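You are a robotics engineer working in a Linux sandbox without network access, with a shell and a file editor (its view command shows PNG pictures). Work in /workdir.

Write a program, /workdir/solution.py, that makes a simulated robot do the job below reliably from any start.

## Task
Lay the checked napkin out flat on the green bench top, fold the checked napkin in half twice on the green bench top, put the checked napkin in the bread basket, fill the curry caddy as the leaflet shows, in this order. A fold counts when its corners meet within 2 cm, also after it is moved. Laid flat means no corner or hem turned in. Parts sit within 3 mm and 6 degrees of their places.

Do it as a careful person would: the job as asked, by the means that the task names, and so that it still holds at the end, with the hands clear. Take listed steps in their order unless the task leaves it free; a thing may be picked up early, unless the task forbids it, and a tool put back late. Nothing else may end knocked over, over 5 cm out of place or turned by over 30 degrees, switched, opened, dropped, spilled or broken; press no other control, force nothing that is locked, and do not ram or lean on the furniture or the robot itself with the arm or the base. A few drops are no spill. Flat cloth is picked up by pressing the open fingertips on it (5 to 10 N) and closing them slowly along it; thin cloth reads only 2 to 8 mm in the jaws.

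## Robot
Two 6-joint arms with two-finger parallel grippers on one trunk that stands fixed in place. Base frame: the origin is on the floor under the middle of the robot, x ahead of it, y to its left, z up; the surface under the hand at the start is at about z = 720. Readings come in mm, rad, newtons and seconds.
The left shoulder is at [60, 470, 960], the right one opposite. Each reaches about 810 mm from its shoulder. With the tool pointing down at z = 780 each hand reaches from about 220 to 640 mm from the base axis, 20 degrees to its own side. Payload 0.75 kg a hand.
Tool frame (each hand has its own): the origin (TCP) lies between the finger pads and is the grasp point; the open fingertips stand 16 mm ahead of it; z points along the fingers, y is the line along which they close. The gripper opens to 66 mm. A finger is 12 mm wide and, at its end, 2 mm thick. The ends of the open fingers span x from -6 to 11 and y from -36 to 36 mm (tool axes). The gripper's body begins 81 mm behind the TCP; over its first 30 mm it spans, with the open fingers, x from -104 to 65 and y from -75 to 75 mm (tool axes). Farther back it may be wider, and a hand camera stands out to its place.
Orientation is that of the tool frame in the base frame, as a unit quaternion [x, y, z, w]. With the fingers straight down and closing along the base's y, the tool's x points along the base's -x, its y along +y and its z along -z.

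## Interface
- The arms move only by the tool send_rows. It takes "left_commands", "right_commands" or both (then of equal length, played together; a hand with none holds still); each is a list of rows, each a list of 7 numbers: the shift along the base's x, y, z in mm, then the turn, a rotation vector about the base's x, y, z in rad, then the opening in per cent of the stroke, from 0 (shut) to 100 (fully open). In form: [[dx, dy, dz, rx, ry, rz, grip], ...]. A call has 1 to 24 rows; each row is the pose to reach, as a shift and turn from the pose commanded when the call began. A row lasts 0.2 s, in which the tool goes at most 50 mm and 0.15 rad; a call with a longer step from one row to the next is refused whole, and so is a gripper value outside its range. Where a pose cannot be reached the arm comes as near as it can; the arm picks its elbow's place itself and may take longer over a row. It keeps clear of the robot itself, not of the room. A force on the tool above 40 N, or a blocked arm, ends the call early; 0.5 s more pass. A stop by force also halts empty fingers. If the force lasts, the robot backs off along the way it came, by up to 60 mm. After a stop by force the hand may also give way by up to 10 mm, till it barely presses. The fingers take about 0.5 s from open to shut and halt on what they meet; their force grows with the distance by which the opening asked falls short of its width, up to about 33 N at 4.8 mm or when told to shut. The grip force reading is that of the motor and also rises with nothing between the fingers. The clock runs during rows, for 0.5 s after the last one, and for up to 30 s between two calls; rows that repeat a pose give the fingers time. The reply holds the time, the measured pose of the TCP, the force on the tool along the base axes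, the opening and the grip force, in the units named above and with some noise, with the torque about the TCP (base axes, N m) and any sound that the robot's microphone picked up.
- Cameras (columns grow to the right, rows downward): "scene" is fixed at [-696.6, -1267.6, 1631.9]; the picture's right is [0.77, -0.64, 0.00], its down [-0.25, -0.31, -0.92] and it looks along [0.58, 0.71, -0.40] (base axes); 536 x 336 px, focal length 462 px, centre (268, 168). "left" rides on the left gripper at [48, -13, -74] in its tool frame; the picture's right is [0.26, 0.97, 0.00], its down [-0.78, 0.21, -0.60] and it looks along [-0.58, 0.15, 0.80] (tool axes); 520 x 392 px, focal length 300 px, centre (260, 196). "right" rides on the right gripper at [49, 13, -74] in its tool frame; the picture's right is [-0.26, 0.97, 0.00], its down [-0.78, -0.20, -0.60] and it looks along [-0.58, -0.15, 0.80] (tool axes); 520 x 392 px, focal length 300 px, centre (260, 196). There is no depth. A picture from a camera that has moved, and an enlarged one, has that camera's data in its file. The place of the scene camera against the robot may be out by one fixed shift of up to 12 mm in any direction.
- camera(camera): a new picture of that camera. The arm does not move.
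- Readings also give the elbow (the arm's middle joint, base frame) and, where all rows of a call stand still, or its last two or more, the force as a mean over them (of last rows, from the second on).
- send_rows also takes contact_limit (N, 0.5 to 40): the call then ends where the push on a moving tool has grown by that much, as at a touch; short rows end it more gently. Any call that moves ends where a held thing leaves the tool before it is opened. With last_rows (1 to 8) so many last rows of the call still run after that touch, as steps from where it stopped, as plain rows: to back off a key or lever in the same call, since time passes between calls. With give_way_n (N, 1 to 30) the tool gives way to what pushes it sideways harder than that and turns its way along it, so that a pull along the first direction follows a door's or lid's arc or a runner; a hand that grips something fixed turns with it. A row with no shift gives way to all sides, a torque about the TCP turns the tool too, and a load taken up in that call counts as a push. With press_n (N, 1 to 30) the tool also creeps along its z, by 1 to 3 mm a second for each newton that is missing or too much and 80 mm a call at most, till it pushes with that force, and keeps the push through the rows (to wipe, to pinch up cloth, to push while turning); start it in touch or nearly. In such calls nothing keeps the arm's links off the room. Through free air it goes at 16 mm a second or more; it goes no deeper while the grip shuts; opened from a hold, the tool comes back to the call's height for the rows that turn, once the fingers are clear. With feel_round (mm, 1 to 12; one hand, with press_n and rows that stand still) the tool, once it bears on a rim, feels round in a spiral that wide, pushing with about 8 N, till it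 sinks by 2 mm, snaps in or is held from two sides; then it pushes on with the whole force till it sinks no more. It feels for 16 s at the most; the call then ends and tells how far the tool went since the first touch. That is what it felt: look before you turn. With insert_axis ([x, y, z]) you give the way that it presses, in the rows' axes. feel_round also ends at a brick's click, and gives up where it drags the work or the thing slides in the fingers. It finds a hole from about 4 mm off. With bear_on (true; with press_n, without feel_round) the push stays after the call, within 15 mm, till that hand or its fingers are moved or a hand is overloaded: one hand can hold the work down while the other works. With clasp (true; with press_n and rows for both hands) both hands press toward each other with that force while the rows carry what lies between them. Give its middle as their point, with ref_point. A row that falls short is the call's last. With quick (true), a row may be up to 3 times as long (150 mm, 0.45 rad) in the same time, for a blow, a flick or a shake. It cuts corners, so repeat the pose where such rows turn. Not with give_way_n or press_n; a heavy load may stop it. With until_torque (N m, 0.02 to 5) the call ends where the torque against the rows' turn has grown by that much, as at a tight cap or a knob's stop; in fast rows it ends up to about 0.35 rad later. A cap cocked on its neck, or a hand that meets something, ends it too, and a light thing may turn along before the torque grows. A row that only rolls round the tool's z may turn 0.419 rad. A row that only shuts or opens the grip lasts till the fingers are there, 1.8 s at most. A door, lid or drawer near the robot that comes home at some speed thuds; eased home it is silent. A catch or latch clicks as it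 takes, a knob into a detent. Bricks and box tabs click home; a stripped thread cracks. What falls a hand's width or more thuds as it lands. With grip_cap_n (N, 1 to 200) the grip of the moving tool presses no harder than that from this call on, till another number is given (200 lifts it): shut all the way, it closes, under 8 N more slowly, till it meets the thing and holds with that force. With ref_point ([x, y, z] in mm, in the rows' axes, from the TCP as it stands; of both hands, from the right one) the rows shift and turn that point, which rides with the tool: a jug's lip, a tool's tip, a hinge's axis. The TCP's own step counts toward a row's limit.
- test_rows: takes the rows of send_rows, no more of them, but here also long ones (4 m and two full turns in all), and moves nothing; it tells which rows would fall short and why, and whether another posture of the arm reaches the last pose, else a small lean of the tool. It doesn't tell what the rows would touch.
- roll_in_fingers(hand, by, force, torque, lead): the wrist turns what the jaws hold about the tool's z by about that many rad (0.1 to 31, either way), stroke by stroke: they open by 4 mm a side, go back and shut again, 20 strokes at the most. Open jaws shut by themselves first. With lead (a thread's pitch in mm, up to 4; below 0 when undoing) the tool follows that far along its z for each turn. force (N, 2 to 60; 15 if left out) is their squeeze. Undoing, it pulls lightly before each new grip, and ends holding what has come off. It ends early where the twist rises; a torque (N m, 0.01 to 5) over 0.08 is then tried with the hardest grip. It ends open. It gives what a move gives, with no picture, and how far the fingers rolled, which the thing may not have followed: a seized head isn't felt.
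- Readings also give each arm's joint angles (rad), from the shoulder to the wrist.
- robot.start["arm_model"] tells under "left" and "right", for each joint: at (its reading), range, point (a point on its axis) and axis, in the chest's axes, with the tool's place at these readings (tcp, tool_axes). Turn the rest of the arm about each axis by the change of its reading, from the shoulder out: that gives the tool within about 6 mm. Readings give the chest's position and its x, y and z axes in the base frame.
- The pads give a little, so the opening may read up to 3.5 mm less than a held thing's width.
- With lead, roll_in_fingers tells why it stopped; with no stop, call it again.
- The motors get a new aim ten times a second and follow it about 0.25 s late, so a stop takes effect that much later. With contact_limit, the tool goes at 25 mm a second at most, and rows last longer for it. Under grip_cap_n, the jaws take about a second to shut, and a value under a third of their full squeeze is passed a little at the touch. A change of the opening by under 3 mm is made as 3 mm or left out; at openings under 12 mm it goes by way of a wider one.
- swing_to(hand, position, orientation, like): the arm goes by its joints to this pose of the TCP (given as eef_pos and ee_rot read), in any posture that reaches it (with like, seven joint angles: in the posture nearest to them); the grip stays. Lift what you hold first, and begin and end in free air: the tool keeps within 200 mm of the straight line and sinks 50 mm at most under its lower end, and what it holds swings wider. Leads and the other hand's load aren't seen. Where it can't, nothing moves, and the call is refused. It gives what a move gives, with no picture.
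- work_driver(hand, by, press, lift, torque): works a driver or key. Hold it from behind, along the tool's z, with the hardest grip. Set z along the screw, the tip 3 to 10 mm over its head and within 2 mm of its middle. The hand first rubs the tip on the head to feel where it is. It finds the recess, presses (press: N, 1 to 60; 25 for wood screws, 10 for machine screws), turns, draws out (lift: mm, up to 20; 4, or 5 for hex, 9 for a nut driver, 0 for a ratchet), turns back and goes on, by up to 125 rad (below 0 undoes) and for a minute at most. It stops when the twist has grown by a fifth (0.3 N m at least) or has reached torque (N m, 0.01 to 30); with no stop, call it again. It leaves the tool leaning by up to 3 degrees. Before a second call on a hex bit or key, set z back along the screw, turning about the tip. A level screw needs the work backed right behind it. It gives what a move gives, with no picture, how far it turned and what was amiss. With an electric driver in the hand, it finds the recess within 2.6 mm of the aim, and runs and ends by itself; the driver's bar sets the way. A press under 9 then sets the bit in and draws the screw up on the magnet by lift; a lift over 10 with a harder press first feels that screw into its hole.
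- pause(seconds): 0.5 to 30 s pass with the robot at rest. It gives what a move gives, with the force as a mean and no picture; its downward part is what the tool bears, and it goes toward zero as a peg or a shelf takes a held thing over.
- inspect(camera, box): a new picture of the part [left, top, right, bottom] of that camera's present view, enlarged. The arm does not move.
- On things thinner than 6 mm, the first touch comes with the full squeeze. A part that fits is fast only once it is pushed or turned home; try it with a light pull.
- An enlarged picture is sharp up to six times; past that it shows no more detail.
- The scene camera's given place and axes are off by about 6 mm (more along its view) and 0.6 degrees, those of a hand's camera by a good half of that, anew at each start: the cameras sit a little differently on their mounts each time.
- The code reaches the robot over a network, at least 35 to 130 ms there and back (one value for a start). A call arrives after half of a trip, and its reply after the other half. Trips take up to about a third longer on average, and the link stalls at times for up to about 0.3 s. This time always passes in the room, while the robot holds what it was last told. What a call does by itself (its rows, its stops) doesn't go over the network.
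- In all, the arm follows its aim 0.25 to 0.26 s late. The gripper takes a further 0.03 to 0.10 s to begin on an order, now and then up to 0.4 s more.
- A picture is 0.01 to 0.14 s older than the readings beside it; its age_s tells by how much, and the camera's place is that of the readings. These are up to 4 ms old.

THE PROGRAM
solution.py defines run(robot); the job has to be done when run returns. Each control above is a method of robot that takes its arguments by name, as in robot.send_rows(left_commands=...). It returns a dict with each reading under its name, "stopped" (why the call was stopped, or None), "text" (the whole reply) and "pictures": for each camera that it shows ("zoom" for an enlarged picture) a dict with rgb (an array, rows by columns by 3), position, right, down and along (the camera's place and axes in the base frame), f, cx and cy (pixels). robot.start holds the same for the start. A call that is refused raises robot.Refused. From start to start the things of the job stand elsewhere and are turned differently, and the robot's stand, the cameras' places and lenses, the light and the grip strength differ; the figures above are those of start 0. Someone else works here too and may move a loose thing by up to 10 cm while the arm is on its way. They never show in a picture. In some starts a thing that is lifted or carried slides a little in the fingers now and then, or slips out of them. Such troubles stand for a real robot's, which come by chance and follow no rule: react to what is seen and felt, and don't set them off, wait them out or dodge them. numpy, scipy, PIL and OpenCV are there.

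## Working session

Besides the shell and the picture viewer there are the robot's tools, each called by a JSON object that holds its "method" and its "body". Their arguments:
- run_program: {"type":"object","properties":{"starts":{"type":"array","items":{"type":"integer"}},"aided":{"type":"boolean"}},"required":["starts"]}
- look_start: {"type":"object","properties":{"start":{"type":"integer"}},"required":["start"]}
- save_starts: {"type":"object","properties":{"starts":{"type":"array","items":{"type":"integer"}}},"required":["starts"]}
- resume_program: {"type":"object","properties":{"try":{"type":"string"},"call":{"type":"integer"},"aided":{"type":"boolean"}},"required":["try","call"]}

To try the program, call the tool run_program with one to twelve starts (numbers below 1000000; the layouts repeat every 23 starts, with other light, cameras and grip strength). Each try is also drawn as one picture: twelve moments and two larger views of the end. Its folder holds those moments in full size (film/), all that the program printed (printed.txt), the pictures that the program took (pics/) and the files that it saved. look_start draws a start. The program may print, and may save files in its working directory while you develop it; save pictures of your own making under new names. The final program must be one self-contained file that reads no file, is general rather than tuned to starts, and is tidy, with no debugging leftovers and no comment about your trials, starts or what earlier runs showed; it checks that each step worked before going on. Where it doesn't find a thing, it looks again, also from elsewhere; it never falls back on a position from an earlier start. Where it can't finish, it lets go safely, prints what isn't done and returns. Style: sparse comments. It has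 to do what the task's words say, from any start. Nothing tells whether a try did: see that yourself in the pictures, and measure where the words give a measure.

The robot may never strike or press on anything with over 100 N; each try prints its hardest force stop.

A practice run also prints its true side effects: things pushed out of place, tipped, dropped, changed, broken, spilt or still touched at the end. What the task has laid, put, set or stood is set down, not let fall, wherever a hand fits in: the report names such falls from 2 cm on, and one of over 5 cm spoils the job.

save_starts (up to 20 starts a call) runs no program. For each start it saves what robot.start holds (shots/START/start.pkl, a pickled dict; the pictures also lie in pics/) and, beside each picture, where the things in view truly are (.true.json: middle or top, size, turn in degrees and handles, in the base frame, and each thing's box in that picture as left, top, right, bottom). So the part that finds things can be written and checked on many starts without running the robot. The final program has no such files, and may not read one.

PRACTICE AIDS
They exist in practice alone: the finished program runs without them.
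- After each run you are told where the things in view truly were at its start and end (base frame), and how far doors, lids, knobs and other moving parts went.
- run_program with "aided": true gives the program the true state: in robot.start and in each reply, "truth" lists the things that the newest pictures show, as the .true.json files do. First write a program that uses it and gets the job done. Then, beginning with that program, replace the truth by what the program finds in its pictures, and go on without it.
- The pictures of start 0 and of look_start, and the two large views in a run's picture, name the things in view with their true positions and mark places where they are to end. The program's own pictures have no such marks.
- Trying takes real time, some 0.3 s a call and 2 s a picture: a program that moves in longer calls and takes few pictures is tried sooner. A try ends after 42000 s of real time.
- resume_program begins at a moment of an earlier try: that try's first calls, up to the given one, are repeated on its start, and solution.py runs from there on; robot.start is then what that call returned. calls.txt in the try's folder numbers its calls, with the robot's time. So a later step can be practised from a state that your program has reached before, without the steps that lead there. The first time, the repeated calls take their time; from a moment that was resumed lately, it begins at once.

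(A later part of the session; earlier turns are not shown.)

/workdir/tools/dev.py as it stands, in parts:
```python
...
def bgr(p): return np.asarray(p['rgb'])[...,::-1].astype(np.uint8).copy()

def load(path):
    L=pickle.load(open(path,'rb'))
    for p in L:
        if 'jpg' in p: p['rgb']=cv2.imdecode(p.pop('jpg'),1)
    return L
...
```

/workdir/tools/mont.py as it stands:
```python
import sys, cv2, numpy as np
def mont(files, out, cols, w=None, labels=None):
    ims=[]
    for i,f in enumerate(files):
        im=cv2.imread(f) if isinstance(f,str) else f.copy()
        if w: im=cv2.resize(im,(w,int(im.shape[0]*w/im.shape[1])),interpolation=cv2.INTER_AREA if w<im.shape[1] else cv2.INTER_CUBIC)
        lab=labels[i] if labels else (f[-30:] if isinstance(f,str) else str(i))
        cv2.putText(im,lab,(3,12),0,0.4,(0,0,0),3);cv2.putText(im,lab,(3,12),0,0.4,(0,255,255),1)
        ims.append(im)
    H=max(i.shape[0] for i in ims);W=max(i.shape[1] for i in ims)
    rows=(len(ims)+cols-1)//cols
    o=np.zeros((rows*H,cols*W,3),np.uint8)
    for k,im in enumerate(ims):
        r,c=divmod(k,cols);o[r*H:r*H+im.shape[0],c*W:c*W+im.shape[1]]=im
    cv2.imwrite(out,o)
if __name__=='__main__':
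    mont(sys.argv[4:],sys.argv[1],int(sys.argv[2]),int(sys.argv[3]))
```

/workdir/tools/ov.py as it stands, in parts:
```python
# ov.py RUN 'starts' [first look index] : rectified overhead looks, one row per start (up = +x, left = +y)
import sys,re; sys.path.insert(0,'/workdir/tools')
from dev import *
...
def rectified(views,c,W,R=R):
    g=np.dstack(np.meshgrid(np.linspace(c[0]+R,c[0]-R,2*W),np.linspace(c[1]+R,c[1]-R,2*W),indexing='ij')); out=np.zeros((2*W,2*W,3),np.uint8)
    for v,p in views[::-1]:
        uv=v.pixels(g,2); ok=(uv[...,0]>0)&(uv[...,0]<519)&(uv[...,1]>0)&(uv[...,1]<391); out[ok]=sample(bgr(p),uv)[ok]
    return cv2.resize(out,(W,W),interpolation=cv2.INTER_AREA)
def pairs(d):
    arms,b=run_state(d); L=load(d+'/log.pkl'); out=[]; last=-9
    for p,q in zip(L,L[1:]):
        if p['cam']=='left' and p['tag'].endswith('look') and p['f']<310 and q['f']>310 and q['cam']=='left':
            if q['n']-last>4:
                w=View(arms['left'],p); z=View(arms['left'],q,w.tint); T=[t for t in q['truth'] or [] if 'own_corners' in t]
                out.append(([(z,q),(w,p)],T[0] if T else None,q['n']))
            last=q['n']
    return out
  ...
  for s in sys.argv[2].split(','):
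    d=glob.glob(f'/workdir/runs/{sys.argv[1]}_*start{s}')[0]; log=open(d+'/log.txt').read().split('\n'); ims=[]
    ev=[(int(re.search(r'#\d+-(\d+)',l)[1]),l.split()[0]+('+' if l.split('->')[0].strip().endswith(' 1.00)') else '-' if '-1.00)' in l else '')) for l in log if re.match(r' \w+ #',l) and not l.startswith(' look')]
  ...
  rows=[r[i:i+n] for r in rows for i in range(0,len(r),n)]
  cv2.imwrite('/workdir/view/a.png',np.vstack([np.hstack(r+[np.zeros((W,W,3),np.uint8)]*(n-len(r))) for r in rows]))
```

```bash
cd /workdir && for d in src_024 src_030 src_032; do echo "=== $d"; f=$(ls $d/*napkin*.py); awk '/-- folding/{f=1} f' $f; done
```

```text
=== src_024
    # ------------------------------------------------------------ folding

    def lay_folded(self, hold, end, facing, way):
        """Lays down the halves that hang from the jaws, drawing the fold along `way` to its end, and lets go."""
        rig, back = self.rig, -way * heading(facing)
        hold.carry((end + back * 152, 162, facing, -0.1 * way), step=26)
        hold.carry(*[(end + back * d, z, facing, -tilt * way) for d, z, tilt in
                     ((146, 146, 0.15), (115, 120, 0.2), (70, 78, 0.3), (22, 32, 0.35), (0, 12, 0.4))], step=20)
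        rig.set_grip({h: 22 for h in hold.leans})
        poses = {h: rig.pose(h) for h in hold.leans}
        rig.move({h: [(p - 28 * r[:, 2], r), (p - 28 * r[:, 2] + 70 * UP, r)] for h, (p, r) in poses.items()}, step=22)

    def take(self, middle, facing, gap, **options):
        spots = {h: (middle - SIDE[h] * perp(heading(facing)) * gap / 2, facing) for h in HANDS}
        leans = leans_for(spots)
        if leans is None:
            raise Slipped
        self.pinch(spots, leans, **options)
        return Hold(self.rig, leans, gap)

    def fold(self, cloth, middle, facing, gap, place, turn):
        """Lifts the napkin along its middle line, so that the halves hang together, and lays it down turned."""
        hold = self.take(middle, facing, gap, cloth=cloth)
        end = place - 52 * heading(turn)
        hold.carry((middle, 110, facing), (middle, 175, facing),
                   *[(middle + (end + 152 * heading(turn) - middle) * t, 175, facing + (turn - facing) * t)
                     for t in (0.25, 0.5, 0.75)], step=24, turn=0.09)
        self.lay_folded(hold, end, turn, -1)

    def first_fold(self, cloth):
        side = 1 if self.work[1] > -10 else -1
        self.fold(cloth, cloth.corners().mean(0), wrap(cloth.turn(), math.pi / 2), 230, vec(420, 25 * side), 0.98 * side)

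    def second_fold(self, cloth):
        self.fold(cloth, cloth.corners().mean(0), wrap(cloth.turn(), math.pi), 120, vec(390, 30), 0.0)

    def fold_twice(self, cloth):
        was_flat = False
        for turn in range(20):
            was_flat = was_flat or cloth.is_flat()
            try:
                if cloth.is_flat():
                    self.first_fold(cloth)
                elif was_flat and cloth.is_folded(NAPKIN):
                    self.second_fold(cloth)
                elif was_flat and cloth.is_folded(NAPKIN / 2):
                    return cloth
                else:
                    self.unfold(cloth, turn)
            except Slipped:
                self.drop()
            cloth = self.look()
        raise Failed("the napkin is not folded" if was_flat else "the napkin does not lie flat")

    def stow(self, cloth):
        """Takes the folded napkin near its second fold and lays it in the basket."""
        rig, basket = self.rig, self.basket.find()
        facing = wrap(cloth.turn(), math.pi / 2) - math.pi / 2
        out = heading(facing)
        middle = cloth.corners().mean(0)
        xy = middle + out * ((cloth.outline - middle) @ out).max() - out * HEM_INSET
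        hold = self.take({"right": (xy, facing)})
        hold.carry((xy - 30 * out, 85, facing), (xy - 70 * out, 140, facing), (xy - 70 * out, 175, facing), step=22)
        facing = wrap(basket[2], math.pi / 2) - math.pi / 2
        ahead = heading(facing)
        end = basket[:2] + ahead * (NAPKIN / 4 - HEM_INSET - RIDGE - 4)
        hold.leans = leans_for({"right": (end, facing)}) or hold.leans
        hold.carry((end - ahead * 95, 175, facing), step=22)
        hold.carry(*[(end - ahead * d, z, facing) for d, z in ((95, 125), (80, 100), (15, 38), (0, 12))], step=18)
        self.smooth_out(["right"], ahead, 8)
        rig.rise(["right"], 125)
=== src_030
    # ------------------------------------------------------------ folding

    def fold(self, hold, place):
        """Lifts a pinched middle line, so that the halves hang together, and lays them down turned."""
        end, turn = place[:2] - 58 * heading(place[2]), place[2]
        hold.carry((hold.middle, 110, hold.facing), (hold.middle, 175, hold.facing), step=24)
        hold.carry(*[(hold.middle + (end + 152 * heading(turn) - hold.middle) * t, 175, hold.facing + (turn - hold.facing) * t)
                     for t in (0.25, 0.5, 0.75)], step=24, turn=0.09)
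        hold.lay_fold(end, turn)

    def first_fold(self, cloth):
        hold = Hold(self.rig, side_by_side(cloth.corners().mean(0), wrap(cloth.turn(), math.pi / 2), 240))
        hold.pinch(cloth)
        self.fold(hold, HALF_PLACE)

    def second_fold(self, cloth):
        facing = wrap(cloth.turn(), math.pi)
        hold = Hold(self.rig, side_by_side(cloth.corners().mean(0), facing, NARROW), ["left"])
        hold.pinch(cloth, press=14, rows=6)
        self.fold(hold, QUARTER_PLACE)

    def stow(self, cloth):
        """Takes the folded napkin near its second fold and lays it in the basket."""
        facing = wrap(cloth.turn(), math.pi / 2)
        ahead, middle = heading(facing), cloth.corners().mean(0)
        spot = middle + ahead * (((cloth.outline - middle) @ ahead).min() + HEM_INSET)
        hold = Hold(self.rig, side_by_side(spot, facing, NARROW), ["left"])
        hold.pinch(press=18, toward=1, rows=6)
        hold.carry((hold.middle + 25 * ahead, 85, facing), (hold.middle + 70 * ahead, 130, facing),
                   (hold.middle + 70 * ahead, 165, facing), step=22)
        centre, facing = self.bench.basket[:2], wrap(self.bench.basket[2], math.pi / 2)
        ahead = heading(facing)
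        end, rim = centre - 20 * ahead, centre + (BASKET_WALL - 4) * ahead
        # the loose end is drawn in over the far rim, so that it cannot fold under
        hold.carry((rim + 40 * ahead, 160, facing), step=24)
        hold.carry(*[(rim - d * ahead, z, facing, tilt) for d, z, tilt in ((-40, 120, 0), (0, 92, 0), (50, 68, -0.15))], step=16)
        hold.lay_edge(end, facing, -1, floor=6, draw=4, tilt=0.3)
=== src_032
    # ------------------------------------------------------------ folding

    def first_fold(self, cloth):
        """Lifts the napkin by its near hem, draws the other half onto the bench and lays this half back over it."""
        facing = wrap(cloth.turn(), math.pi / 2)
        corners = sorted(cloth.corners(), key=lambda c: c @ heading(facing))
        hold = Hold(self.rig, side_by_side(np.mean(corners[:2], 0) + HEM_INSET * heading(facing), facing, 244))
        hold.pinch(cloth)
        hem = vec(max(self.bench.front + 25, 270), self.work[1])
        self.swing_out(hold, vec(505, hem[1]), 1)
        hold.carry((hem + (255, 0), 55, 0, 0.3), step=20)
        hold.carry((hem + (215, 0), 90, 0, 0), (hem + (170, 0), 98, 0, -0.3), step=20)
        hem, facing = self.lower_hem(hold)
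        ahead = heading(facing)
        hold.carry((hem + 135 * ahead, 72, facing, -0.45), step=18)
        hold.lay_edge(hem + 58 * ahead, facing, -1, floor=2, draw=0, reach=0.7)

    def second_fold(self, cloth):
        """Lifts the middle line, so that the halves hang together, and lays them down before the basket."""
        facing = wrap(cloth.turn() + math.pi / 2, math.pi) - math.pi / 2
        hold = Hold(self.rig, {"right": (cloth.corners().mean(0), facing)})
        hold.pinch(cloth, press=14, rows=6)
        turn = wrap(self.bench.basket[2], math.pi / 2) - math.pi / 2
        end = self.bench.basket[:2] - heading(turn) * (BASKET_WALL + 60)
        hold.carry((hold.middle, 110, facing), (hold.middle, 180, facing), step=24)
        hold.carry(*[(hold.middle + (end - hold.middle) * t, 190, facing + (turn - facing) * t) for t in (0.25, 0.5, 0.75)], step=24, turn=0.09)
        hold.lay_fold(end, turn, 1)

    def stow(self, cloth):
        """Takes the folded napkin near its second fold and draws it over the rim into the basket."""
        facing = wrap(cloth.turn(), math.pi / 2) - math.pi / 2
        ahead, middle = heading(facing), cloth.corners().mean(0)
        hold = Hold(self.rig, {"right": (middle + ahead * (((cloth.outline - middle) @ ahead).max() - HEM_INSET - 2), facing)})
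        hold.pinch(press=16, rows=6)
        centre, facing = self.bench.basket[:2], wrap(self.bench.basket[2], math.pi / 2) - math.pi / 2
        ahead = heading(facing)
        hold.carry(*[(centre + d * ahead, z, facing, tilt) for d, z, tilt in ((-150, 58, 0.3), (-100, 62, 0.45), (-60, 55, 0.45))], step=14)
        hold.lay_edge(centre + 20 * ahead, facing, 1, floor=8, draw=3, tilt=0.45)
```

```bash
cd /workdir && for d in runs/031_start*; do if grep -q first_fold $d/log.txt; then echo "== $d"; awk '/BASE/{f=1} f' $d/log.txt | grep -E "^NAP (up|flung|look)|^    up|first_fold|second_fold|weave" | awk '{print} /first_fold #/{g=1} g&&/NAP look/{exit}' | cut -c1-190; fi; done
```

```text
== runs/031_start0
   weave_shift #292-292 t=409 (_ [398.5  68.5] 0.02) -> [-2.5  4.4]
   weave_shift #293-293 t=409 (_ [ 404.5 -171.5] 0.02) -> [-0.7 -4.5]
   ! call 298 t=422.2 first_fold.pinch ['stopped in row 4 (left hand): the held thing left the tool; the commanded pose is now the measured one']
    up l [390.9  72.1  26.7] F[-1.1  1.1 -0.4] o0.0 r [ 401.7 -174.9   33.1] F[0.1 0.8 0.3] o1.6
NAP up #300 [[523, -241, 6], [271, -201, 1], [254, 113, 5], [556, 67, 1]] 0.89 top 51.0 sides [255, 314, 305, 309] diag 444 391
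 first_fold #288-300 t=422 (Cloth(0.97)) -> EXC
  File "solution.py", line 1570, in first_fold
== runs/031_start1
   weave_shift #260-260 t=355 (_ [420.5 157.5] 0.01) -> [-0.4  0.8]
   weave_shift #261-261 t=355 (_ [422.5 -82.5] 0.01) -> [ 0.5 -2.6]
    up l [422.4 159.3  34. ] F[ 2.1 -3.4 -2.2] o2.0 r [418.  -84.4  31.5] F[-0.7 -0.4 -2.5] o1.8
NAP up #268 [[543, 207, 1], [290, 188, 13], [277, -136, 1], [527, -90, 1]] 0.82 top 50.0 sides [253, 324, 254, 297] diag 434 365
NAP flung #276 [[379, 259, 1], [396, 247, 1], [586, -23, 1], [587, 4, 1]] 0.41 top 71.0 sides [20, 330, 27, 329] diag 349 309
NAP flung #277 [[379, 259, 1], [396, 247, 1], [586, -23, 1], [587, 4, 1]] 0.41 top 71.0 sides [20, 330, 27, 329] diag 349 309
 first_fold #256-280 t=386 (Cloth(0.98)) -> None
NAP look #285 [[358, 240, 1], [379, 230, 1], [563, -44, 1], [562, -19, 1]] 0.51 top 24.0 sides [23, 330, 25, 329] diag 350 309
== runs/031_start13
   weave_shift #276-276 t=392 (_ [416.1 137.5] 0.02) -> [-0.8  1. ]
   weave_shift #277-277 t=392 (_ [ 420.9 -102.5] 0.02) -> [ 0.2 -1.2]
    up l [410.2 138.7  31.3] F[-0.2  0.3 -2.6] o9.8 r [ 418.1 -103.9   31.1] F[ 0.2  0.5 -2. ] o1.6
NAP up #284 [[553, 185, 1], [280, 186, 1], [272, -148, 2], [560, -146, 1]] 0.85 top 50.0 sides [273, 334, 288, 331] diag 435 434
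NAP flung #292 [[387, 266, 1], [356, 214, 0], [580, 6, 1], [595, 7, 1]] 0.42 top 76.0 sides [60, 305, 15, 332] diag 323 316
NAP flung #293 [[387, 266, 1], [356, 214, 0], [580, 6, 1], [595, 7, 1]] 0.42 top 76.0 sides [60, 305, 15, 332] diag 323 316
 first_fold #272-296 t=421 (Cloth(1.03)) -> None
NAP look #301 [[375, 249, 1], [350, 199, 0], [555, -21, 1], [561, -29, 1]] 0.51 top 18.0 sides [55, 300, 10, 334] diag 324 310
== runs/031_start2
   weave_shift #228-228 t=310 (_ [405. 150.] 0.00) -> [1.3 1.3]
   weave_shift #229-229 t=310 (_ [405. -90.] 0.00) -> [ 3.1 -0.7]
    up l [404.7 151.3  33.1] F[ 1.5 -1.7 -3. ] o1.8 r [402.2 -90.9  34.3] F[ 0.3  0.6 -3.1] o1.8
NAP up #236 [[264, 185, 1], [281, -141, 7], [560, -128, 2], [541, 202, 1]] 0.84 top 51.0 sides [326, 279, 330, 277] diag 430 430
NAP flung #244 [[397, 252, 1], [555, -26, 15], [565, -7, 1], [399, 273, 3]] 0.43 top 73.0 sides [320, 25, 325, 21] diag 308 337
NAP flung #245 [[397, 252, 1], [555, -26, 15], [565, -7, 1], [399, 273, 3]] 0.44 top 73.0 sides [320, 25, 325, 21] diag 308 337
 first_fold #224-248 t=335 (Cloth(1.00)) -> None
NAP look #256 [[382, 232, 1], [524, -58, 21], [571, -19, 1], [378, 251, 1]] 0.53 top 30.0 sides [323, 64, 331, 19] diag 314 342
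== runs/031_start3
   weave_shift #192-192 t=260 (_ [410.7 165. ] -0.03) -> [0.4 0.9]
   weave_shift #193-193 t=260 (_ [404.3 -75. ] -0.03) -> [0.  0.2]
    up l [406.6 163.7  32.2] F[ 1.8 -2.6 -2.9] o1.5 r [401.7 -78.5  32. ] F[-0.4  0.1 -2.8] o1.5
NAP up #200 [[546, -121, 1], [549, 197, 1], [278, 216, 6], [262, -116, 5]] 0.84 top 50.0 sides [318, 271, 332, 284] diag 430 424
NAP flung #208 [[589, 3, 1], [399, 259, 2], [389, 258, 1], [569, 5, 1]] 0.41 top 76.0 sides [318, 10, 310, 20] diag 324 305
NAP flung #209 [[589, 3, 1], [399, 259, 2], [389, 258, 1], [569, 5, 1]] 0.41 top 76.0 sides [318, 10, 310, 20] diag 324 305
 first_fold #188-212 t=292 (Cloth(1.00)) -> None
NAP look #217 [[563, -25, 1], [384, 243, 1], [373, 242, 1], [545, -19, 1]] 0.49 top 19.0 sides [322, 11, 312, 18] diag 327 307
== runs/031_start4
   weave_shift #241-241 t=330 (_ [313.6 -31.5] -0.01) -> [-0.9  1.8]
   weave_shift #242-242 t=330 (_ [ 310.4 -271.5] -0.01) -> [0. 0.]
    up l [315.7 -23.3  27. ] F[-0.1 -0.1 -2.5] o1.8 r [ 309.6 -270.8   39.4] F[ 0.8  1.6 -4.6] o3.5
NAP up #249 [[567, 175, 1], [251, 159, 21], [247, -106, 1], [542, -146, 3]] 0.84 top 45.0 sides [317, 265, 297, 321] diag 425 421
NAP flung #257 [[470, 207, 1], [326, 206, 1], [411, 166, 5], [326, 129, 1]] 0.17 top 72.0 sides [144, 94, 92, 163] diag 71 77
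NAP flung #258 [[470, 207, 1], [326, 206, 1], [411, 166, 5], [326, 129, 1]] 0.17 top 72.0 sides [144, 94, 92, 163] diag 71 77
 first_fold #237-261 t=358 (Cloth(1.29)) -> None
NAP look #266 [[467, 206, 1], [323, 204, 1], [379, 153, 28], [325, 123, 1]] 0.24 top 57.0 sides [144, 80, 67, 164] diag 106 81
== runs/031_start5
   weave_shift #256-256 t=361 (_ [364.  141.8] 0.06) -> [-2.6  1.7]
   weave_shift #257-257 t=361 (_ [378.  -97.8] 0.06) -> [-0.1 -3.5]
    up l [359.7 144.8  30. ] F[ 3.6 -2.2 -2. ] o1.7 r [372.5 -98.8  32.9] F[ 0.4  0.7 -3.2] o1.7
NAP up #264 [[524, -126, 1], [423, 129, 1], [251, 191, 1], [261, -133, 10]] 0.74 top 57.0 sides [274, 182, 324, 263] diag 418 308
NAP flung #272 [[581, 25, 1], [374, 242, 1], [345, 254, 3], [558, -2, 1]] 0.43 top 72.0 sides [299, 31, 333, 35] diag 328 305
NAP flung #273 [[581, 25, 1], [374, 242, 1], [345, 254, 3], [558, -2, 1]] 0.43 top 72.0 sides [299, 31, 333, 35] diag 328 305
 first_fold #252-276 t=389 (Cloth(0.97)) -> None
NAP look #281 [[553, -13, 1], [375, 222, 1], [337, 238, 4], [532, -33, 1]] 0.54 top 31.0 sides [294, 41, 333, 29] diag 331 299
== runs/031_start6
   weave_shift #177-177 t=254 (_ [403.1 144.5] -0.01) -> [-0.2 -0. ]
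   weave_shift #178-178 t=254 (_ [400.9 -95.5] -0.01) -> [-0.3 -3.2]
    up l [400.3 146.2  33.3] F[ 0.1  0.4 -3.2] o1.9 r [395.  -95.8  32.4] F[ 0.3  1.  -2.4] o1.5
NAP up #185 [[556, -128, 1], [532, 203, 1], [273, 201, 11], [266, -131, 1]] 0.82 top 57.0 sides [331, 259, 332, 290] diag 434 426
NAP flung #193 [[575, 11, 1], [375, 271, 1], [282, 80, 6], [567, 15, 1]] 0.47 top 83.0 sides [328, 212, 292, 8] diag 301 320
NAP flung #194 [[575, 11, 1], [375, 271, 1], [282, 80, 6], [567, 14, 1]] 0.47 top 83.0 sides [328, 212, 292, 8] diag 301 320
 first_fold #173-197 t=282 (Cloth(1.03)) -> None
NAP look #205 [[569, 0, 1], [355, 252, 1], [273, 35, 7], [533, -13, 1]] 0.54 top 31.0 sides [330, 232, 264, 38] diag 298 319
== runs/031_start7
   weave_shift #203-203 t=267 (_ [398.5  56. ] 0.00) -> [-0.4  0.9]
   weave_shift #204-204 t=267 (_ [ 398.5 -184. ] 0.00) -> [-0.8 -3.7]
    up l [395.7  59.2  32.3] F[-0.3 -0.8 -2.1] o1.6 r [ 395.1 -183.1   34.7] F[ 0.4  0.2 -2. ] o1.6
NAP up #211 [[257, -228, 1], [517, -206, 1], [534, 107, 7], [250, 105, 3]] 0.84 top 52.0 sides [260, 313, 284, 333] diag 434 409
NAP flung #219 [[560, -16, 1], [564, 13, 1], [393, 274, 7], [395, 268, 1]] 0.4 top 75.0 sides [29, 312, 8, 328] diag 334 305
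NAP flung #220 [[560, -16, 1], [564, 13, 1], [393, 274, 7], [395, 268, 1]] 0.4 top 75.0 sides [29, 312, 8, 328] diag 334 305
 first_fold #199-223 t=294 (Cloth(1.02)) -> None
NAP look #228 [[537, -43, 1], [539, -19, 1], [377, 250, 6], [379, 244, 2]] 0.5 top 19.0 sides [24, 314, 7, 327] diag 333 307
== runs/031_start8
   weave_shift #130-130 t=177 (_ [399.1  60. ] -0.02) -> [-0.  -0.4]
   weave_shift #131-131 t=177 (_ [ 394.9 -180. ] -0.02) -> [0. 0.]
    up l [395.8  60.2  32.6] F[ 2.2 -2.4 -3. ] o1.5 r [ 396.6 -182.9   32.5] F[ 1.2  1.1 -2.6] o0.0
NAP up #138 [[245, -140, 2], [566, -114, 4], [552, 165, 1], [256, 191, 1]] 0.85 top 47.0 sides [322, 279, 297, 331] diag 432 434
 first_fold #126-138 t=191 (Cloth(1.25)) -> EXC
  File "solution.py", line 1570, in first_fold
== runs/031_start9
   weave_shift #258-258 t=367 (_ [415.7 130.2] 0.07) -> [-0.3  0.2]
   weave_shift #259-259 t=367 (_ [ 431.3 -109.2] 0.07) -> [ 0.5 -1.5]
   ! call 263 t=373.1 first_fold.pinch ['stopped in row 4 (right hand): the held thing left the tool; the commanded pose is now the measured one']
    up l [419.2 122.3  31.3] F[ 0.3  0.1 -2.8] o0.0 r [ 438.8 -102.2   33.6] F[ 1.4  2.4 -2.8] o1.8
NAP up #267 [[313, -183, 1], [560, -160, 1], [599, 155, 1], [270, 149, 5]] 0.82 top 50.0 sides [248, 317, 329, 334] diag 442 423
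 first_fold #254-267 t=376 (Cloth(0.97)) -> EXC
  File "solution.py", line 1570, in first_fold
```

```bash
cd /workdir && cat > tools/big.py <<'E'
# big.py RUN 'start:n,...' cols W R : rectified overhead looks centred on the napkin
import sys; sys.path.insert(0,'/workdir/tools')
from ov import *
W=int(sys.argv[4]); R=int(sys.argv[5]); ims=[]; cache={}
for it in sys.argv[2].split(','):
    s,n=it.split(':'); d=glob.glob(f'/workdir/runs/{sys.argv[1]}_*start{s}')[0]
    if s not in cache: cache[s]=pairs(d)
    for views,T,m in cache[s]:
        if n=='*' or m==int(n):
            c=np.array(T['centre'][:2]); im=rectified(views,c,W,R); im=np.clip(im*(200/np.percentile(im,99)),0,255).astype(np.uint8)
            for k in T['own_corners']: cv2.circle(im,(int((c[1]+R-k[1])/2/R*W),int((c[0]+R-k[0])/2/R*W)),3,(255,0,0),-1)
            cv2.putText(im,f"{s} #{m} {T['lies_open']} c{c.astype(int)}",(2,13),0,.45,(0,255,255),1); ims.append(im)
n=int(sys.argv[3]); ims+=[np.zeros_like(ims[0])]*(-len(ims)%n)
cv2.imwrite('/workdir/view/a.png',np.vstack([np.hstack(ims[i:i+n]) for i in range(0,len(ims),n)]))
E
python3 tools/big.py 034 12:247,16:267,17:249,18:193,19:236,22:264,17:274,19:261 4 450 200
```

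```text
(no output)
```

View /workdir/view/a.png

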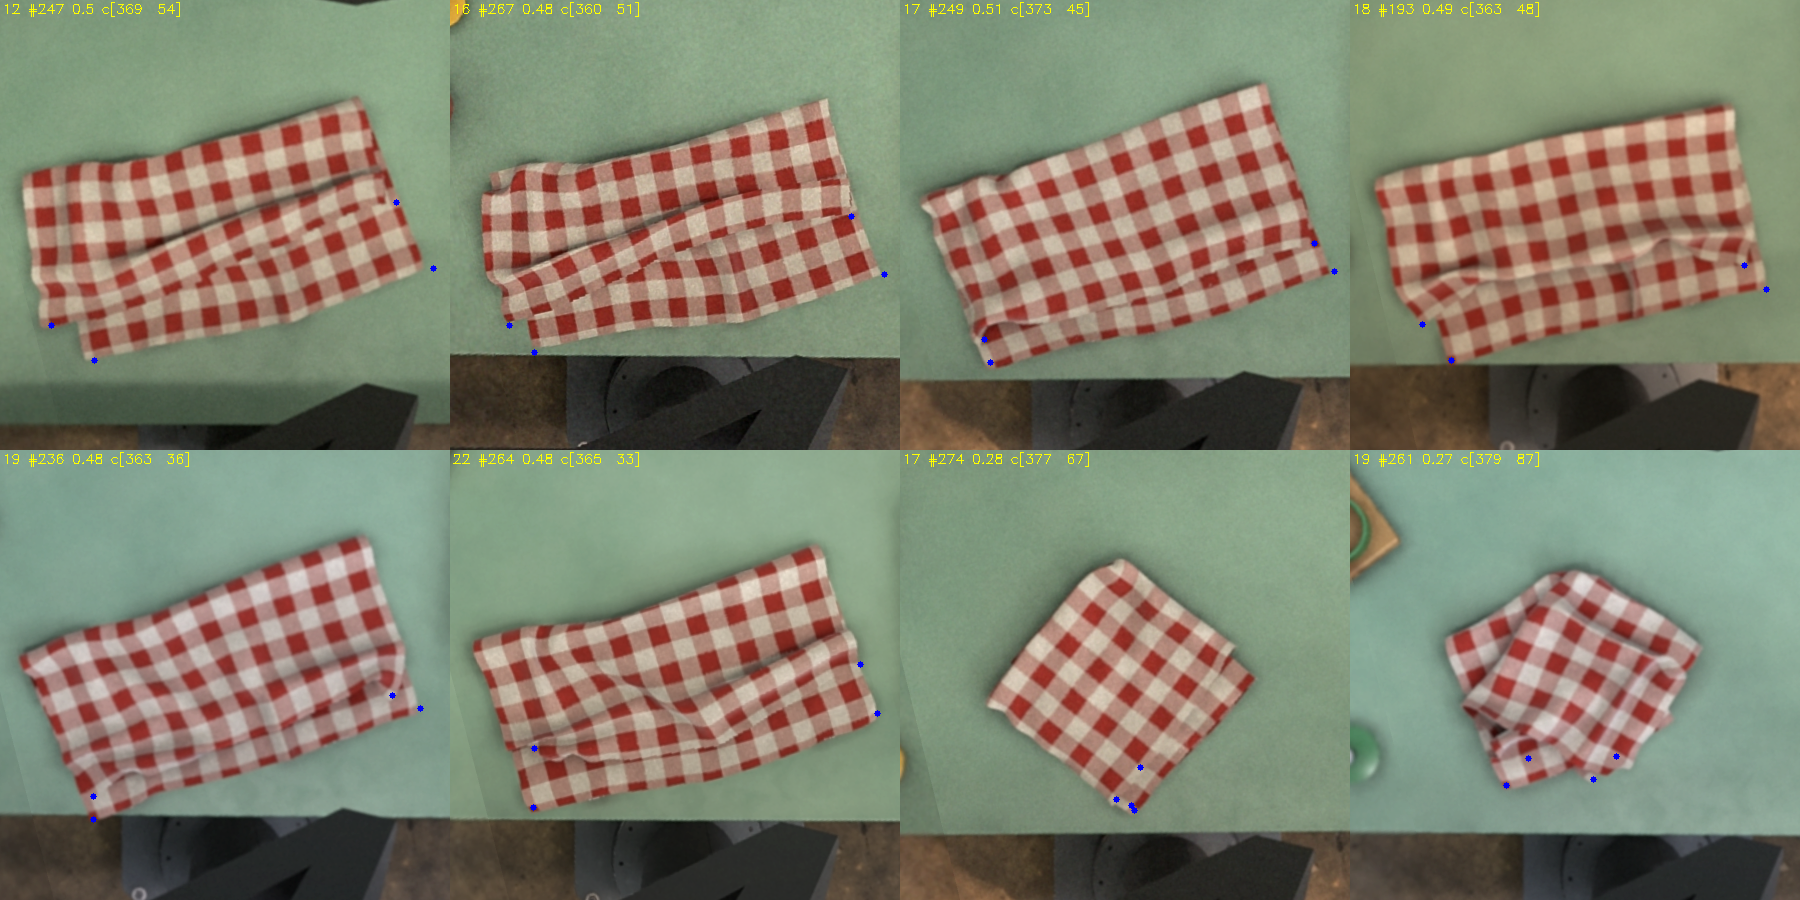

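```bash
cd /workdir && python3 tools/big.py 034 15:88,15:112,15:137,15:161,15:185,15:280,15:305,12:118,12:146,12:174,12:201,14:165,14:193,14:217,14:241,14:264,19:141,19:166,22:148,22:168 5 370 205
```

```text
(no output)
```

View /workdir/view/a.png

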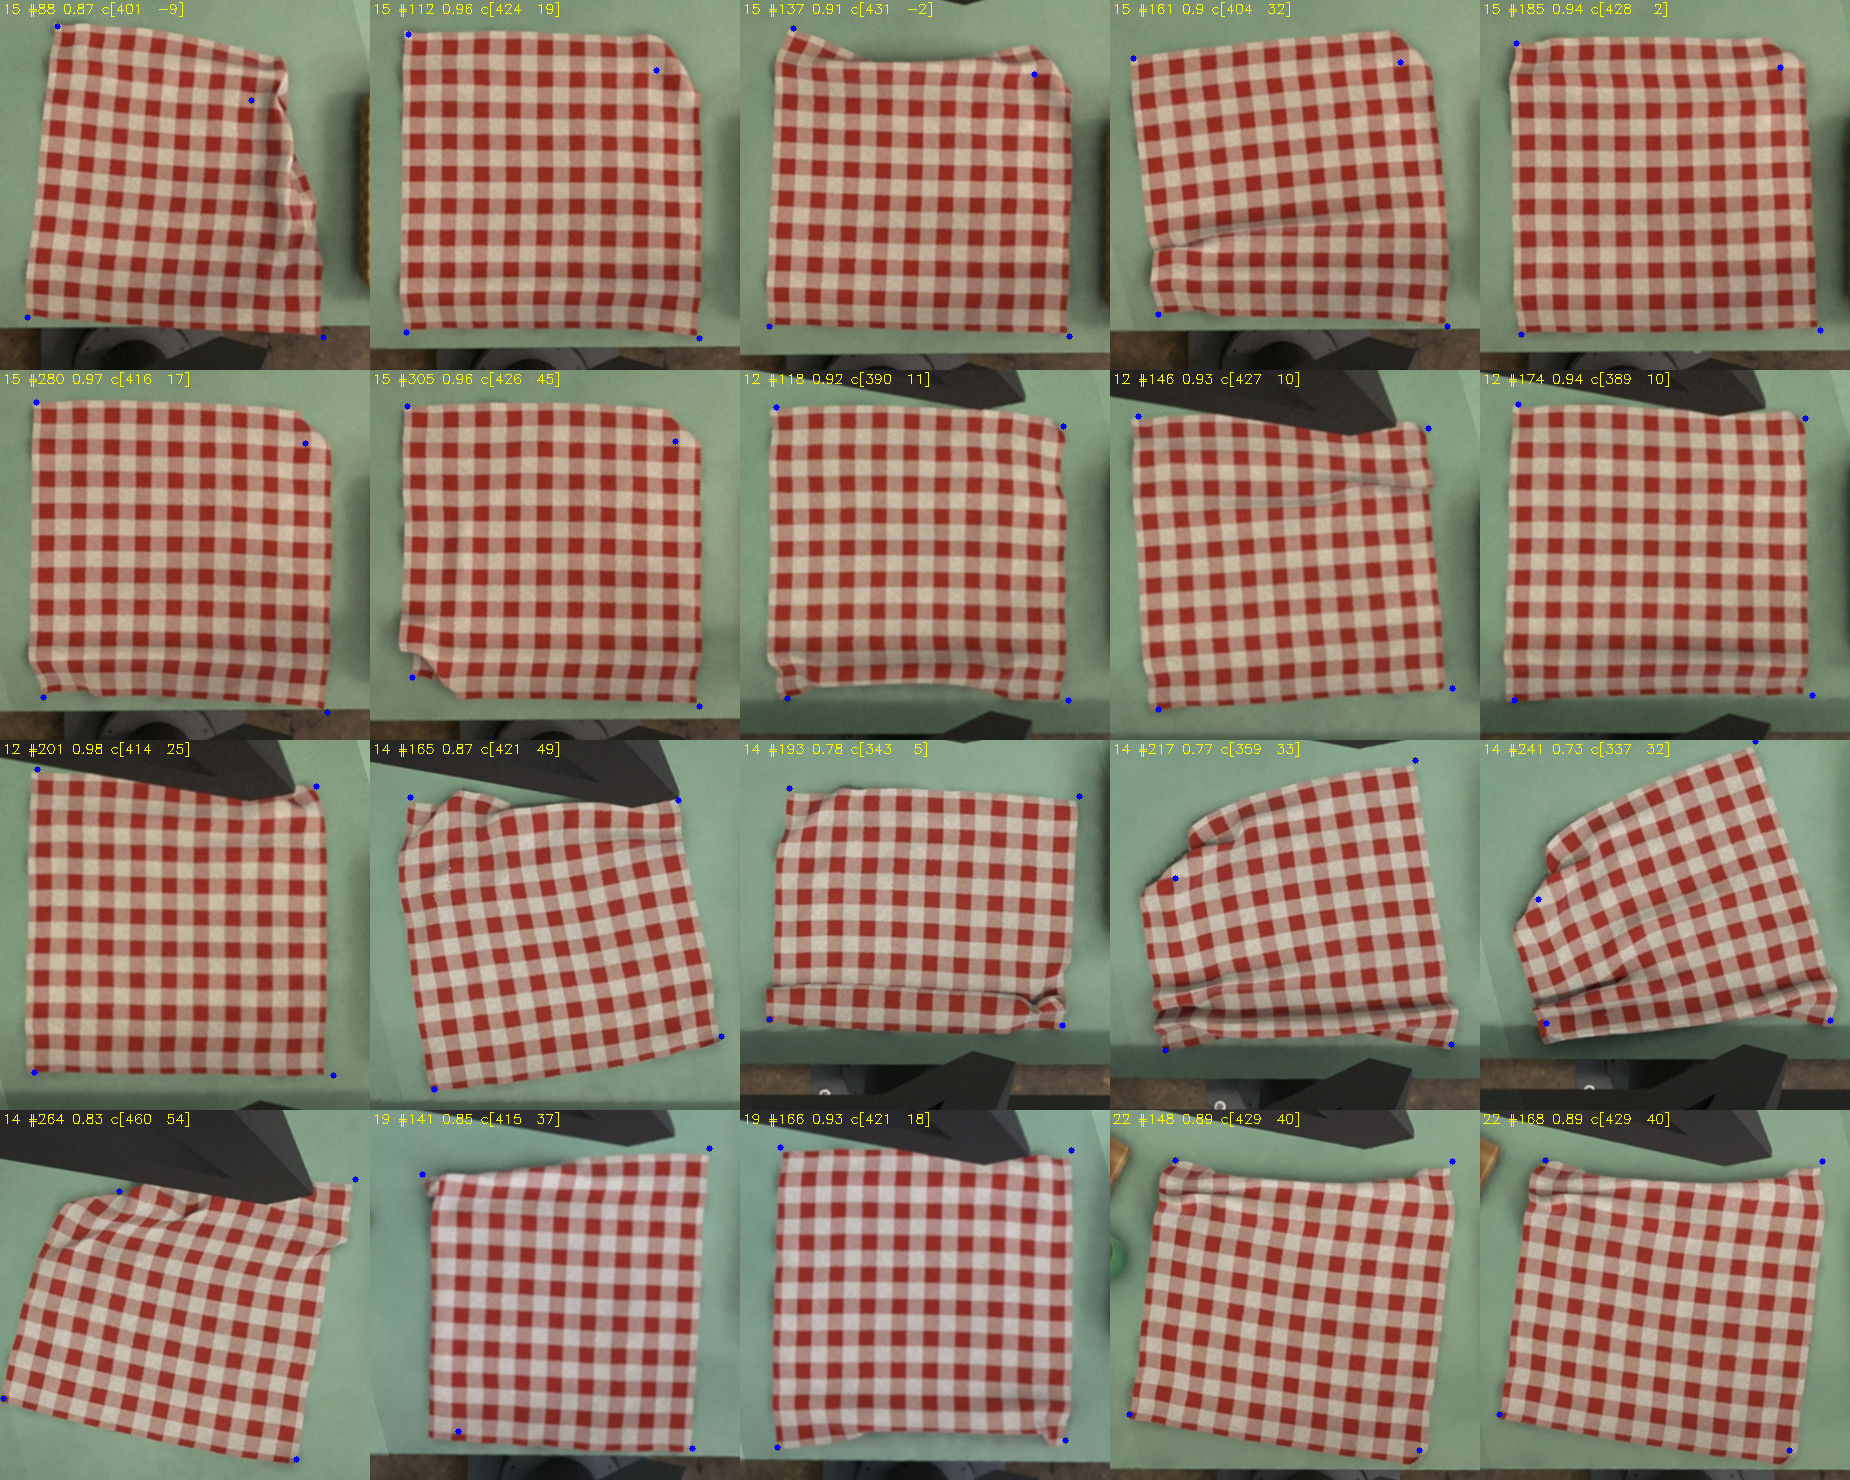

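```bash
cd /workdir && for s in 15 14 12; do echo == $s; grep -E "spots|^    up|^ spread|NAP look|drop|SLIP|call" runs/034_start$s/log.txt | sed -E 's/F\[[^]]*\]//g; s/floor.*//; s/top [0-9.]+//' | cut -c1-175 | head -44; done
```

```text
== 15
NAP look #23 [[340, 77, 8], [377, -19, 1], [483, -56, 1], [509, 160, 1]] 0.3  sides [103, 112, 217, 188] diag 195 222
     spots {left:([510.3 118.9] -1.15) right:([361.8  25.5] -1.58)} leans {left:0.10 right:0.50} 
    up l [507.  119.8  29.6]  o2.0 r [356.4  25.   40.8]  o5.2
   ! call 48 t=66.4 spread.stretch ["stopped in row 13 (right hand): the force on the tool changed by as much as was asked; the commanded pose now lies on the row's line, as f
 spread #45-57 t=80 (_ -1.00) -> None
NAP look #62 [[268, -151, 14], [405, -105, 1], [561, 67, 1], [249, 154, 1]] 0.63  sides [145, 232, 323, 305] diag 365 302
     spots {left:([518.1  65.6] -0.19) right:([ 414.3 -109.6] -0.66)} leans {left:0.35 right:-0.00} 
    up l [516.   68.9  35.1]  o2.0 r [ 418.6 -113.3   35.6]  o1.6
   ! call 72 t=107.5 spread ['right hand out of reach, approached as far as the arm can: row 10 (row 10: the arm is stretched; short by 4.0 mm and 0.0 rad)']
   ! call 74 t=109.7 spread.stretch ["stopped in row 2 (right hand): the force on the tool changed by as much as was asked; the commanded pose now lies on the row's line, as f
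   ! call 82 t=121.3 spread ['right hand out of reach, approached as far as the arm can: row 4 (row 4: joint 2 at its end (1 is at the shoulder); short by 8.0 mm and 0.0 rad)'
 spread #71-83 t=123 (_ 1.00) -> None
NAP look #88 [[232, -163, 3], [495, -83, 1], [577, 132, 8], [254, 165, 1]] 0.87  sides [274, 230, 324, 328] diag 453 345
     spots {left:([293.7 144.8] -0.13) right:([ 286. -138.] 0.00)} leans {left:-0.00 right:-0.00} 
    up l [295.2 144.5  36.9]  o2.0 r [ 288.3 -137.6   38.1]  o1.6
 spread #97-108 t=163 (_ -1.00) -> None
NAP look #112 [[254, -141, 7], [551, -94, 1], [591, 181, 9], [261, 184, 1]] 0.96  sides [300, 278, 330, 325] diag 466 401
     spots {left:([552.9 171.8] 0.00) right:([550.4 -78.5] -0.14)} leans {left:-0.00 right:0.35} 
    up l [548.7 174.5  30. ]  o1.8 r [550.9 -81.5  40.3]  o1.6
   ! call 124 t=191.3 spread.stretch ["stopped in row 5 (right hand): the force on the tool changed by as much as was asked; the commanded pose now lies on the row's line, as 
 spread #121-133 t=206 (_ 1.00) -> None
NAP look #137 [[263, -162, 7], [553, -123, 1], [604, 144, 1], [274, 170, 1]] 0.91  sides [292, 271, 331, 332] diag 458 404
     spots {left:([315.4 154.8] -0.03) right:([ 306.1 -141.5] -0.04)} leans {left:-0.00 right:-0.00} 
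    up l [318.1 152.8  38.4]  o2.0 r [ 308.3 -139.4   40.6]  o1.8
 spread #146-157 t=247 (_ -1.00) -> None
NAP look #161 [[247, -137, 5], [540, -85, 1], [544, 211, 1], [260, 183, 2]] 0.9  sides [297, 296, 285, 320] diag 457 387
     spots {left:([508.4 184.2] 0.15) right:([533.5 -69.8] -0.00)} leans {left:-0.00 right:0.35} 
    up l [509.4 183.7  33.2]  o2.0 r [532.4 -73.   38.7]  o2.0
 spread #170-181 t=291 (_ 1.00) -> None
NAP look #185 [[267, -170, 5], [558, -126, 1], [585, 167, 1], [262, 161, 6]] 0.94  sides [294, 294, 323, 331] diag 463 412
     spots {left:([301.5 136.3] 0.02) right:([ 308.  -133.6] 0.02)} leans {left:-0.00 right:-0.00} 
    up l [299.7 136.3  36.4]  o2.0 r [ 304.4 -135.9   39.3]  o1.8
   ! call 226 t=349.0 lay_lower_half.stretch ["stopped in row 5 (left hand): the force on the tool changed by as much as was asked; the commanded pose now lies on the row's li
   ! call 253 t=380.5 lay_lower_half.stretch ["stopped in row 5 (right hand): the force on the tool changed by as much as was asked; the commanded pose now lies on the row's l
NAP look #280 [[241, -141, 3], [540, -117, 1], [585, 182, 1], [258, 174, 3]] 0.97  sides [299, 302, 327, 315] diag 471 405
     spots {left:([298.1 101.8] -0.00) right:([ 287.6 -122.4] -0.11)} leans {left:0.10 right:0.05} 
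    up l [298.3  99.9  37.1]  o1.8 r [ 286.2 -119.4   38.3]  o2.0
 spread #289-300 t=455 (_ -1.00) -> None
NAP look #305 [[258, -115, 4], [552, -88, 1], [591, 209, 1], [290, 203, 2]] 0.96  sides [295, 299, 301, 319] diag 464 391
     spots {left:([281.3 -72. ] 1.54) right:([531.8 -77.2] 1.58)} leans {left:0.10 right:-0.25} 
    up l [279.9 -65.7  30.7]  o2.0 r [525.2 -81.3  34.6]  o1.8
   ! call 315 t=475.9 spread ['right hand out of reach, approached as far as the arm can: row 14 (row 14: joint 5 at its end (1 is at the shoulder); short by 5.0 mm and 0.017 
 spread #314-320 t=480 (_ -1.00) -> EXC
Traceback (most recent call last):
== 14
NAP look #26 [[344, 72, 1], [437, 39, 1], [572, 77, 1], [441, 241, 1]] 0.29  sides [98, 140, 209, 194] diag 228 202
     spots {left:([458.  187.7] -0.42) right:([379.5  58.8] -0.58)} leans {left:0.35 right:0.35} 
    up l [459.4 194.1  37.3]  o2.0 r [386.   56.   41.1]  o2.0
   ! call 51 t=56.5 spread.stretch ["stopped in row 6 (right hand): the force on the tool changed by as much as was asked; the commanded pose now lies on the row's line, as fa
 spread #48-60 t=70 (_ -1.00) -> None
NAP look #65 [[235, -87, 9], [489, -1, 14], [420, 150, 14], [234, 145, 1]] 0.43  sides [268, 166, 186, 232] diag 300 294
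     spots {left:([333.4 102.7] 1.40) right:([444.8  -0.7] 0.38)} leans {left:0.45 right:0.50} 
    up l [334.2  97.6  41.8]  o6.7 r [445.7  -8.5  35.5]  o2.0
   ! call 76 t=99.1 spread.stretch ["stopped in row 18 (left hand): the force on the tool changed by as much as was asked; the commanded pose now lies on the row's line, as fa
 spread #73-85 t=113 (_ 1.00) -> None
NAP look #92 [[546, 15, 1], [497, -88, 1], [477, 92, 1], [456, 148, 1]] 0.32  sides [114, 181, 59, 160] diag 103 239
     spots {left:([450.  127.7] 0.04) right:([522.7 -25.6] -0.24)} leans {left:0.30 right:0.40} 
    up l [447.1 124.9  35.6]  o1.7 r [521.8 -35.5  38.2]  o9.3
   ! call 104 t=140.8 spread.stretch ["stopped in row 16 (right hand): the force on the tool changed by as much as was asked; the commanded pose now lies on the row's line, as
 spread #101-113 t=154 (_ -1.00) -> None
NAP look #117 [[408, 135, 1], [237, -134, 6], [447, -20, 8], [298, 154, 1]] 0.44  sides [318, 238, 229, 111] diag 159 294
     spots {left:([297.9 190.1] -0.05) right:([261.7 -97.8] 0.85)} leans {left:-0.00 right:0.30} 
    up l [299.8 190.1  39.4]  o3.2 r [265.2 -95.8  42.9]  o2.0
 spread #126-137 t=193 (_ -1.00) -> None
NAP look #141 [[394, 133, 1], [238, -116, 1], [491, -33, 1], [303, 154, 1]] 0.52  sides [293, 266, 265, 93] diag 192 277
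     spots {left:([345.1 150.6] 0.69) right:([449.1 -35.6] 0.51)} leans {left:0.10 right:0.15} 
    up l [347.3 152.6  37.8]  o1.7 r [451.7 -42.9  36.5]  o1.7
 spread #149-160 t=225 (_ 1.00) -> None
NAP look #168 [[239, 183, 3], [297, -135, 13], [559, -88, 1], [562, 209, 1]] 0.87  sides [323, 266, 297, 324] diag 419 434
     spots {left:([277.8 170.2] 0.11) right:([ 323.3 -102.4] 0.19)} leans {left:-0.00 right:-0.00} 
    up l [280.7 172.3  42. ]  o8.7 r [ 326.8 -102.4   39.4]  o2.0
   ! call 180 t=254.1 spread.stretch ["stopped in row 5 (left hand): the force on the tool changed by as much as was asked; the commanded pose now lies on the row's line, as f
 spread #177-189 t=267 (_ -1.00) -> None
NAP look #193 [[238, 177, 4], [232, -147, 10], [485, -166, 1], [494, 155, 1]] 0.78  sides [324, 253, 321, 256] diag 422 399
     spots {left:([271.6 147.7] -0.16) right:([ 266.6 -130.7] -0.02)} leans {left:-0.00 right:-0.00} 
    up l [270.  146.5  41.8]  o2.6 r [ 265.9 -128.7   40.2]  o9.3
 spread #202-213 t=305 (_ -1.00) -> None
NAP look #217 [[220, 176, 1], [227, -140, 11], [541, -101, 1], [411, 165, 1]] 0.77  sides [316, 316, 296, 191] diag 423 356
     spots {left:([260.  168.9] 0.02) right:([ 265.6 -113.8] -0.15)} leans {left:-0.00 right:-0.00} 
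    up l [256.6 166.4  40.6]  o2.3 r [ 264.5 -113.6   37.5]  o1.7
 spread #226-237 t=347 (_ -1.00) -> None
NAP look #241 [[228, 163, 1], [231, -151, 13], [540, -68, 1], [365, 172, 1]] 0.73  sides [314, 320, 297, 137] diag 388 349
     spots {left:([333.9 151.4] 1.05) right:([489.4 -56.6] 0.32)} leans {left:-0.00 right:0.20} 
    up l [337.8 152.   39.6]  o2.3 r [489.1 -61.3  35.8]  o2.0
 spread #249-260 t=390 (_ 1.00) -> None
NAP look #267 [[345, 255, 4], [278, -70, 14], [588, -135, 1], [575, 127, 1]] 0.83  sides [331, 317, 262, 263] diag 459 356
     spots {left:([370.3 219.9] -0.22) right:([310.8 -43.5] -0.22)} leans {left:-0.00 right:-0.00} 
    up l [366.4 219.8  38.3]  o1.7 r [306.7 -48.2  36.3]  o8.4
   ! call 282 t=418.7 lay_lower_half.stretch ["stopped in row 4 (left hand): the force on the tool changed by as much as was asked; the commanded pose now lies on the row's li
== 12
NAP look #23 [[348, 100, 6], [387, -1, 1], [498, -22, 1], [523, 176, 1]] 0.25  sides [108, 112, 199, 190] diag 193 223
     spots {left:([518.2 147.3] -1.57) right:([370.2  49.7] -0.86)} leans {left:0.10 right:0.45} 
    up l [515.9 147.1  38.1]  o2.7 r [366.3  50.4  41.1]  o2.8
   ! call 48 t=64.4 spread.stretch ["stopped in row 9 (right hand): the force on the tool changed by as much as was asked; the commanded pose now lies on the row's line, as fa
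 spread #45-57 t=78 (_ -1.00) -> None
NAP look #65 [[235, -23, 2], [287, -133, 1], [461, 15, 1], [237, 125, 1]] 0.41  sides [121, 228, 249, 148] diag 229 262
     spots {left:([415.6  30.5] -0.54) right:([ 273.2 -123.4] -0.48)} leans {left:0.15 right:0.10} 
    up l [418.3  39.8  37.7]  o2.2 r [ 269.2 -120.2   41.9]  o2.0
 spread #74-85 t=120 (_ 1.00) -> None
NAP look #93 [[292, -179, 1], [537, -148, 11], [562, 131, 1], [313, 149, 8]] 0.72  sides [247, 280, 249, 328] diag 411 372
     spots {left:([347.8 128.3] -0.19) right:([ 329.6 -138.3] 0.14)} leans {left:-0.00 right:-0.00} 
    up l [346.5 127.9  36.7]  o2.0 r [ 331.5 -137.4   39.3]  o9.2
 spread #102-113 t=166 (_ -1.00) -> None
NAP look #121 [[229, -148, 1], [532, -143, 11], [553, 176, 1], [231, 163, 6]] 0.92  sides [303, 319, 322, 311] diag 458 429
     spots {left:([513.2 144.5] 0.09) right:([ 504.2 -108.2] -0.20)} leans {left:-0.00 right:-0.00} 
    up l [512.2 145.8  33.7]  o1.8 r [ 506.8 -113.4   37.5]  o2.1
   ! call 133 t=195.6 spread.stretch ["stopped in row 5 (right hand): the force on the tool changed by as much as was asked; the commanded pose now lies on the row's line, as 
 spread #130-142 t=209 (_ 1.00) -> None
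NAP look #149 [[279, -165, 1], [567, -138, 12], [581, 183, 1], [256, 161, 9]] 0.93  sides [289, 321, 325, 326] diag 460 431
     spots {left:([295.5 155.6] 0.14) right:([ 315.8 -133.7] 0.11)} leans {left:-0.00 right:-0.00} 
    up l [296.5 154.6  43.5]  o2.0 r [ 318.9 -134.1   39.3]  o10.1
   ! call 161 t=237.5 spread.stretch ["stopped in row 4 (left hand): the force on the tool changed by as much as was asked; the commanded pose now lies on the row's line, as f
 spread #158-170 t=251 (_ -1.00) -> None
NAP look #177 [[233, -153, 1], [540, -146, 13], [556, 172, 1], [228, 177, 6]] 0.94  sides [307, 318, 328, 330] diag 458 449
     spots {left:([514.8 130.7] 0.03) right:([ 508. -116.] -0.00)} leans {left:-0.00 right:-0.00} 
    up l [514.1 133.   30.4]  o1.7 r [ 510.  -124.6   35.5]  o10.1
 spread #186-197 t=297 (_ 1.00) -> None
NAP look #204 [[247, -139, 1], [567, -121, 11], [586, 188, 1], [251, 192, 5]] 0.98  sides [320, 309, 335, 331] diag 471 444
     spots {left:([289.5 169.6] -0.02) right:([ 284.5 -100.3] -0.02)} leans {left:-0.00 right:-0.00} 
    up l [292.2 166.7  42.2]  o2.0 r [ 285.6 -108.9   41.2]  o11.1
   ! call 219 t=323.4 lay_lower_half.stretch ["stopped in row 5 (left hand): the force on the tool changed by as much as was asked; the commanded pose now lies on the row's li
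NAP look #247 [[389, -98, 2], [330, -131, 1], [249, 170, 2], [280, 208, 10]] 0.5  sides [67, 311, 49, 324] diag 302 342
     spots {left:([318.4 205.6] 0.09) right:([355.8 -81. ] 0.38)} leans {left:-0.00 right:-0.00} 
    up l [315.9 205.1  40.9]  o2.0 r [359.5 -85.   37.9]  o0.0
SLIPPED
 drop #256-258 t=374 () -> None
NAP look #263 [[359, -105, 2], [301, -133, 1], [240, 186, 1], [280, 215, 4]] 0.5  sides [64, 324, 49, 329] diag 314 348
     spots {left:([281.  178.1] -0.10) right:([331.8 -93. ] 0.33)} leans {left:-0.00 right:-0.00} 
    up l [280.4 175.6  41.8]  o1.7 r [331.  -91.2  38.1]  o0.0
SLIPPED
 drop #272-274 t=399 () -> None
NAP look #280 [[309, -110, 2], [269, -133, 1], [223, 189, 5], [247, 217, 11]] 0.52  sides [46, 325, 37, 332] diag 311 350
   ! call 287 t=428.1 pinch ['stopped in row 4 (right hand): the held thing left the tool; the commanded pose is now the measured one']
     spots {left:([261.9 183. ] -0.08) right:([304.9 -98.6] 0.24)} leans {left:-0.00 right:-0.00} 
```

```bash
cd /workdir && python3 - <<'E'
import sys; sys.path.insert(0,'tools')
from dev import *
ims=[];lab=[]
for s in (17,19,22,15):
    L=[p for p in load(f'runs/034_start{s}/log.pkl') if p['cam']=='scene' and p['tag']=='hang']
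    for p in L[-4:]:
        ims.append(bgr(p)); lab.append(f"{s} #{p['n']}")
mont(ims,'view/a.png',4,450,lab)
E
```

```text
(no output)
```

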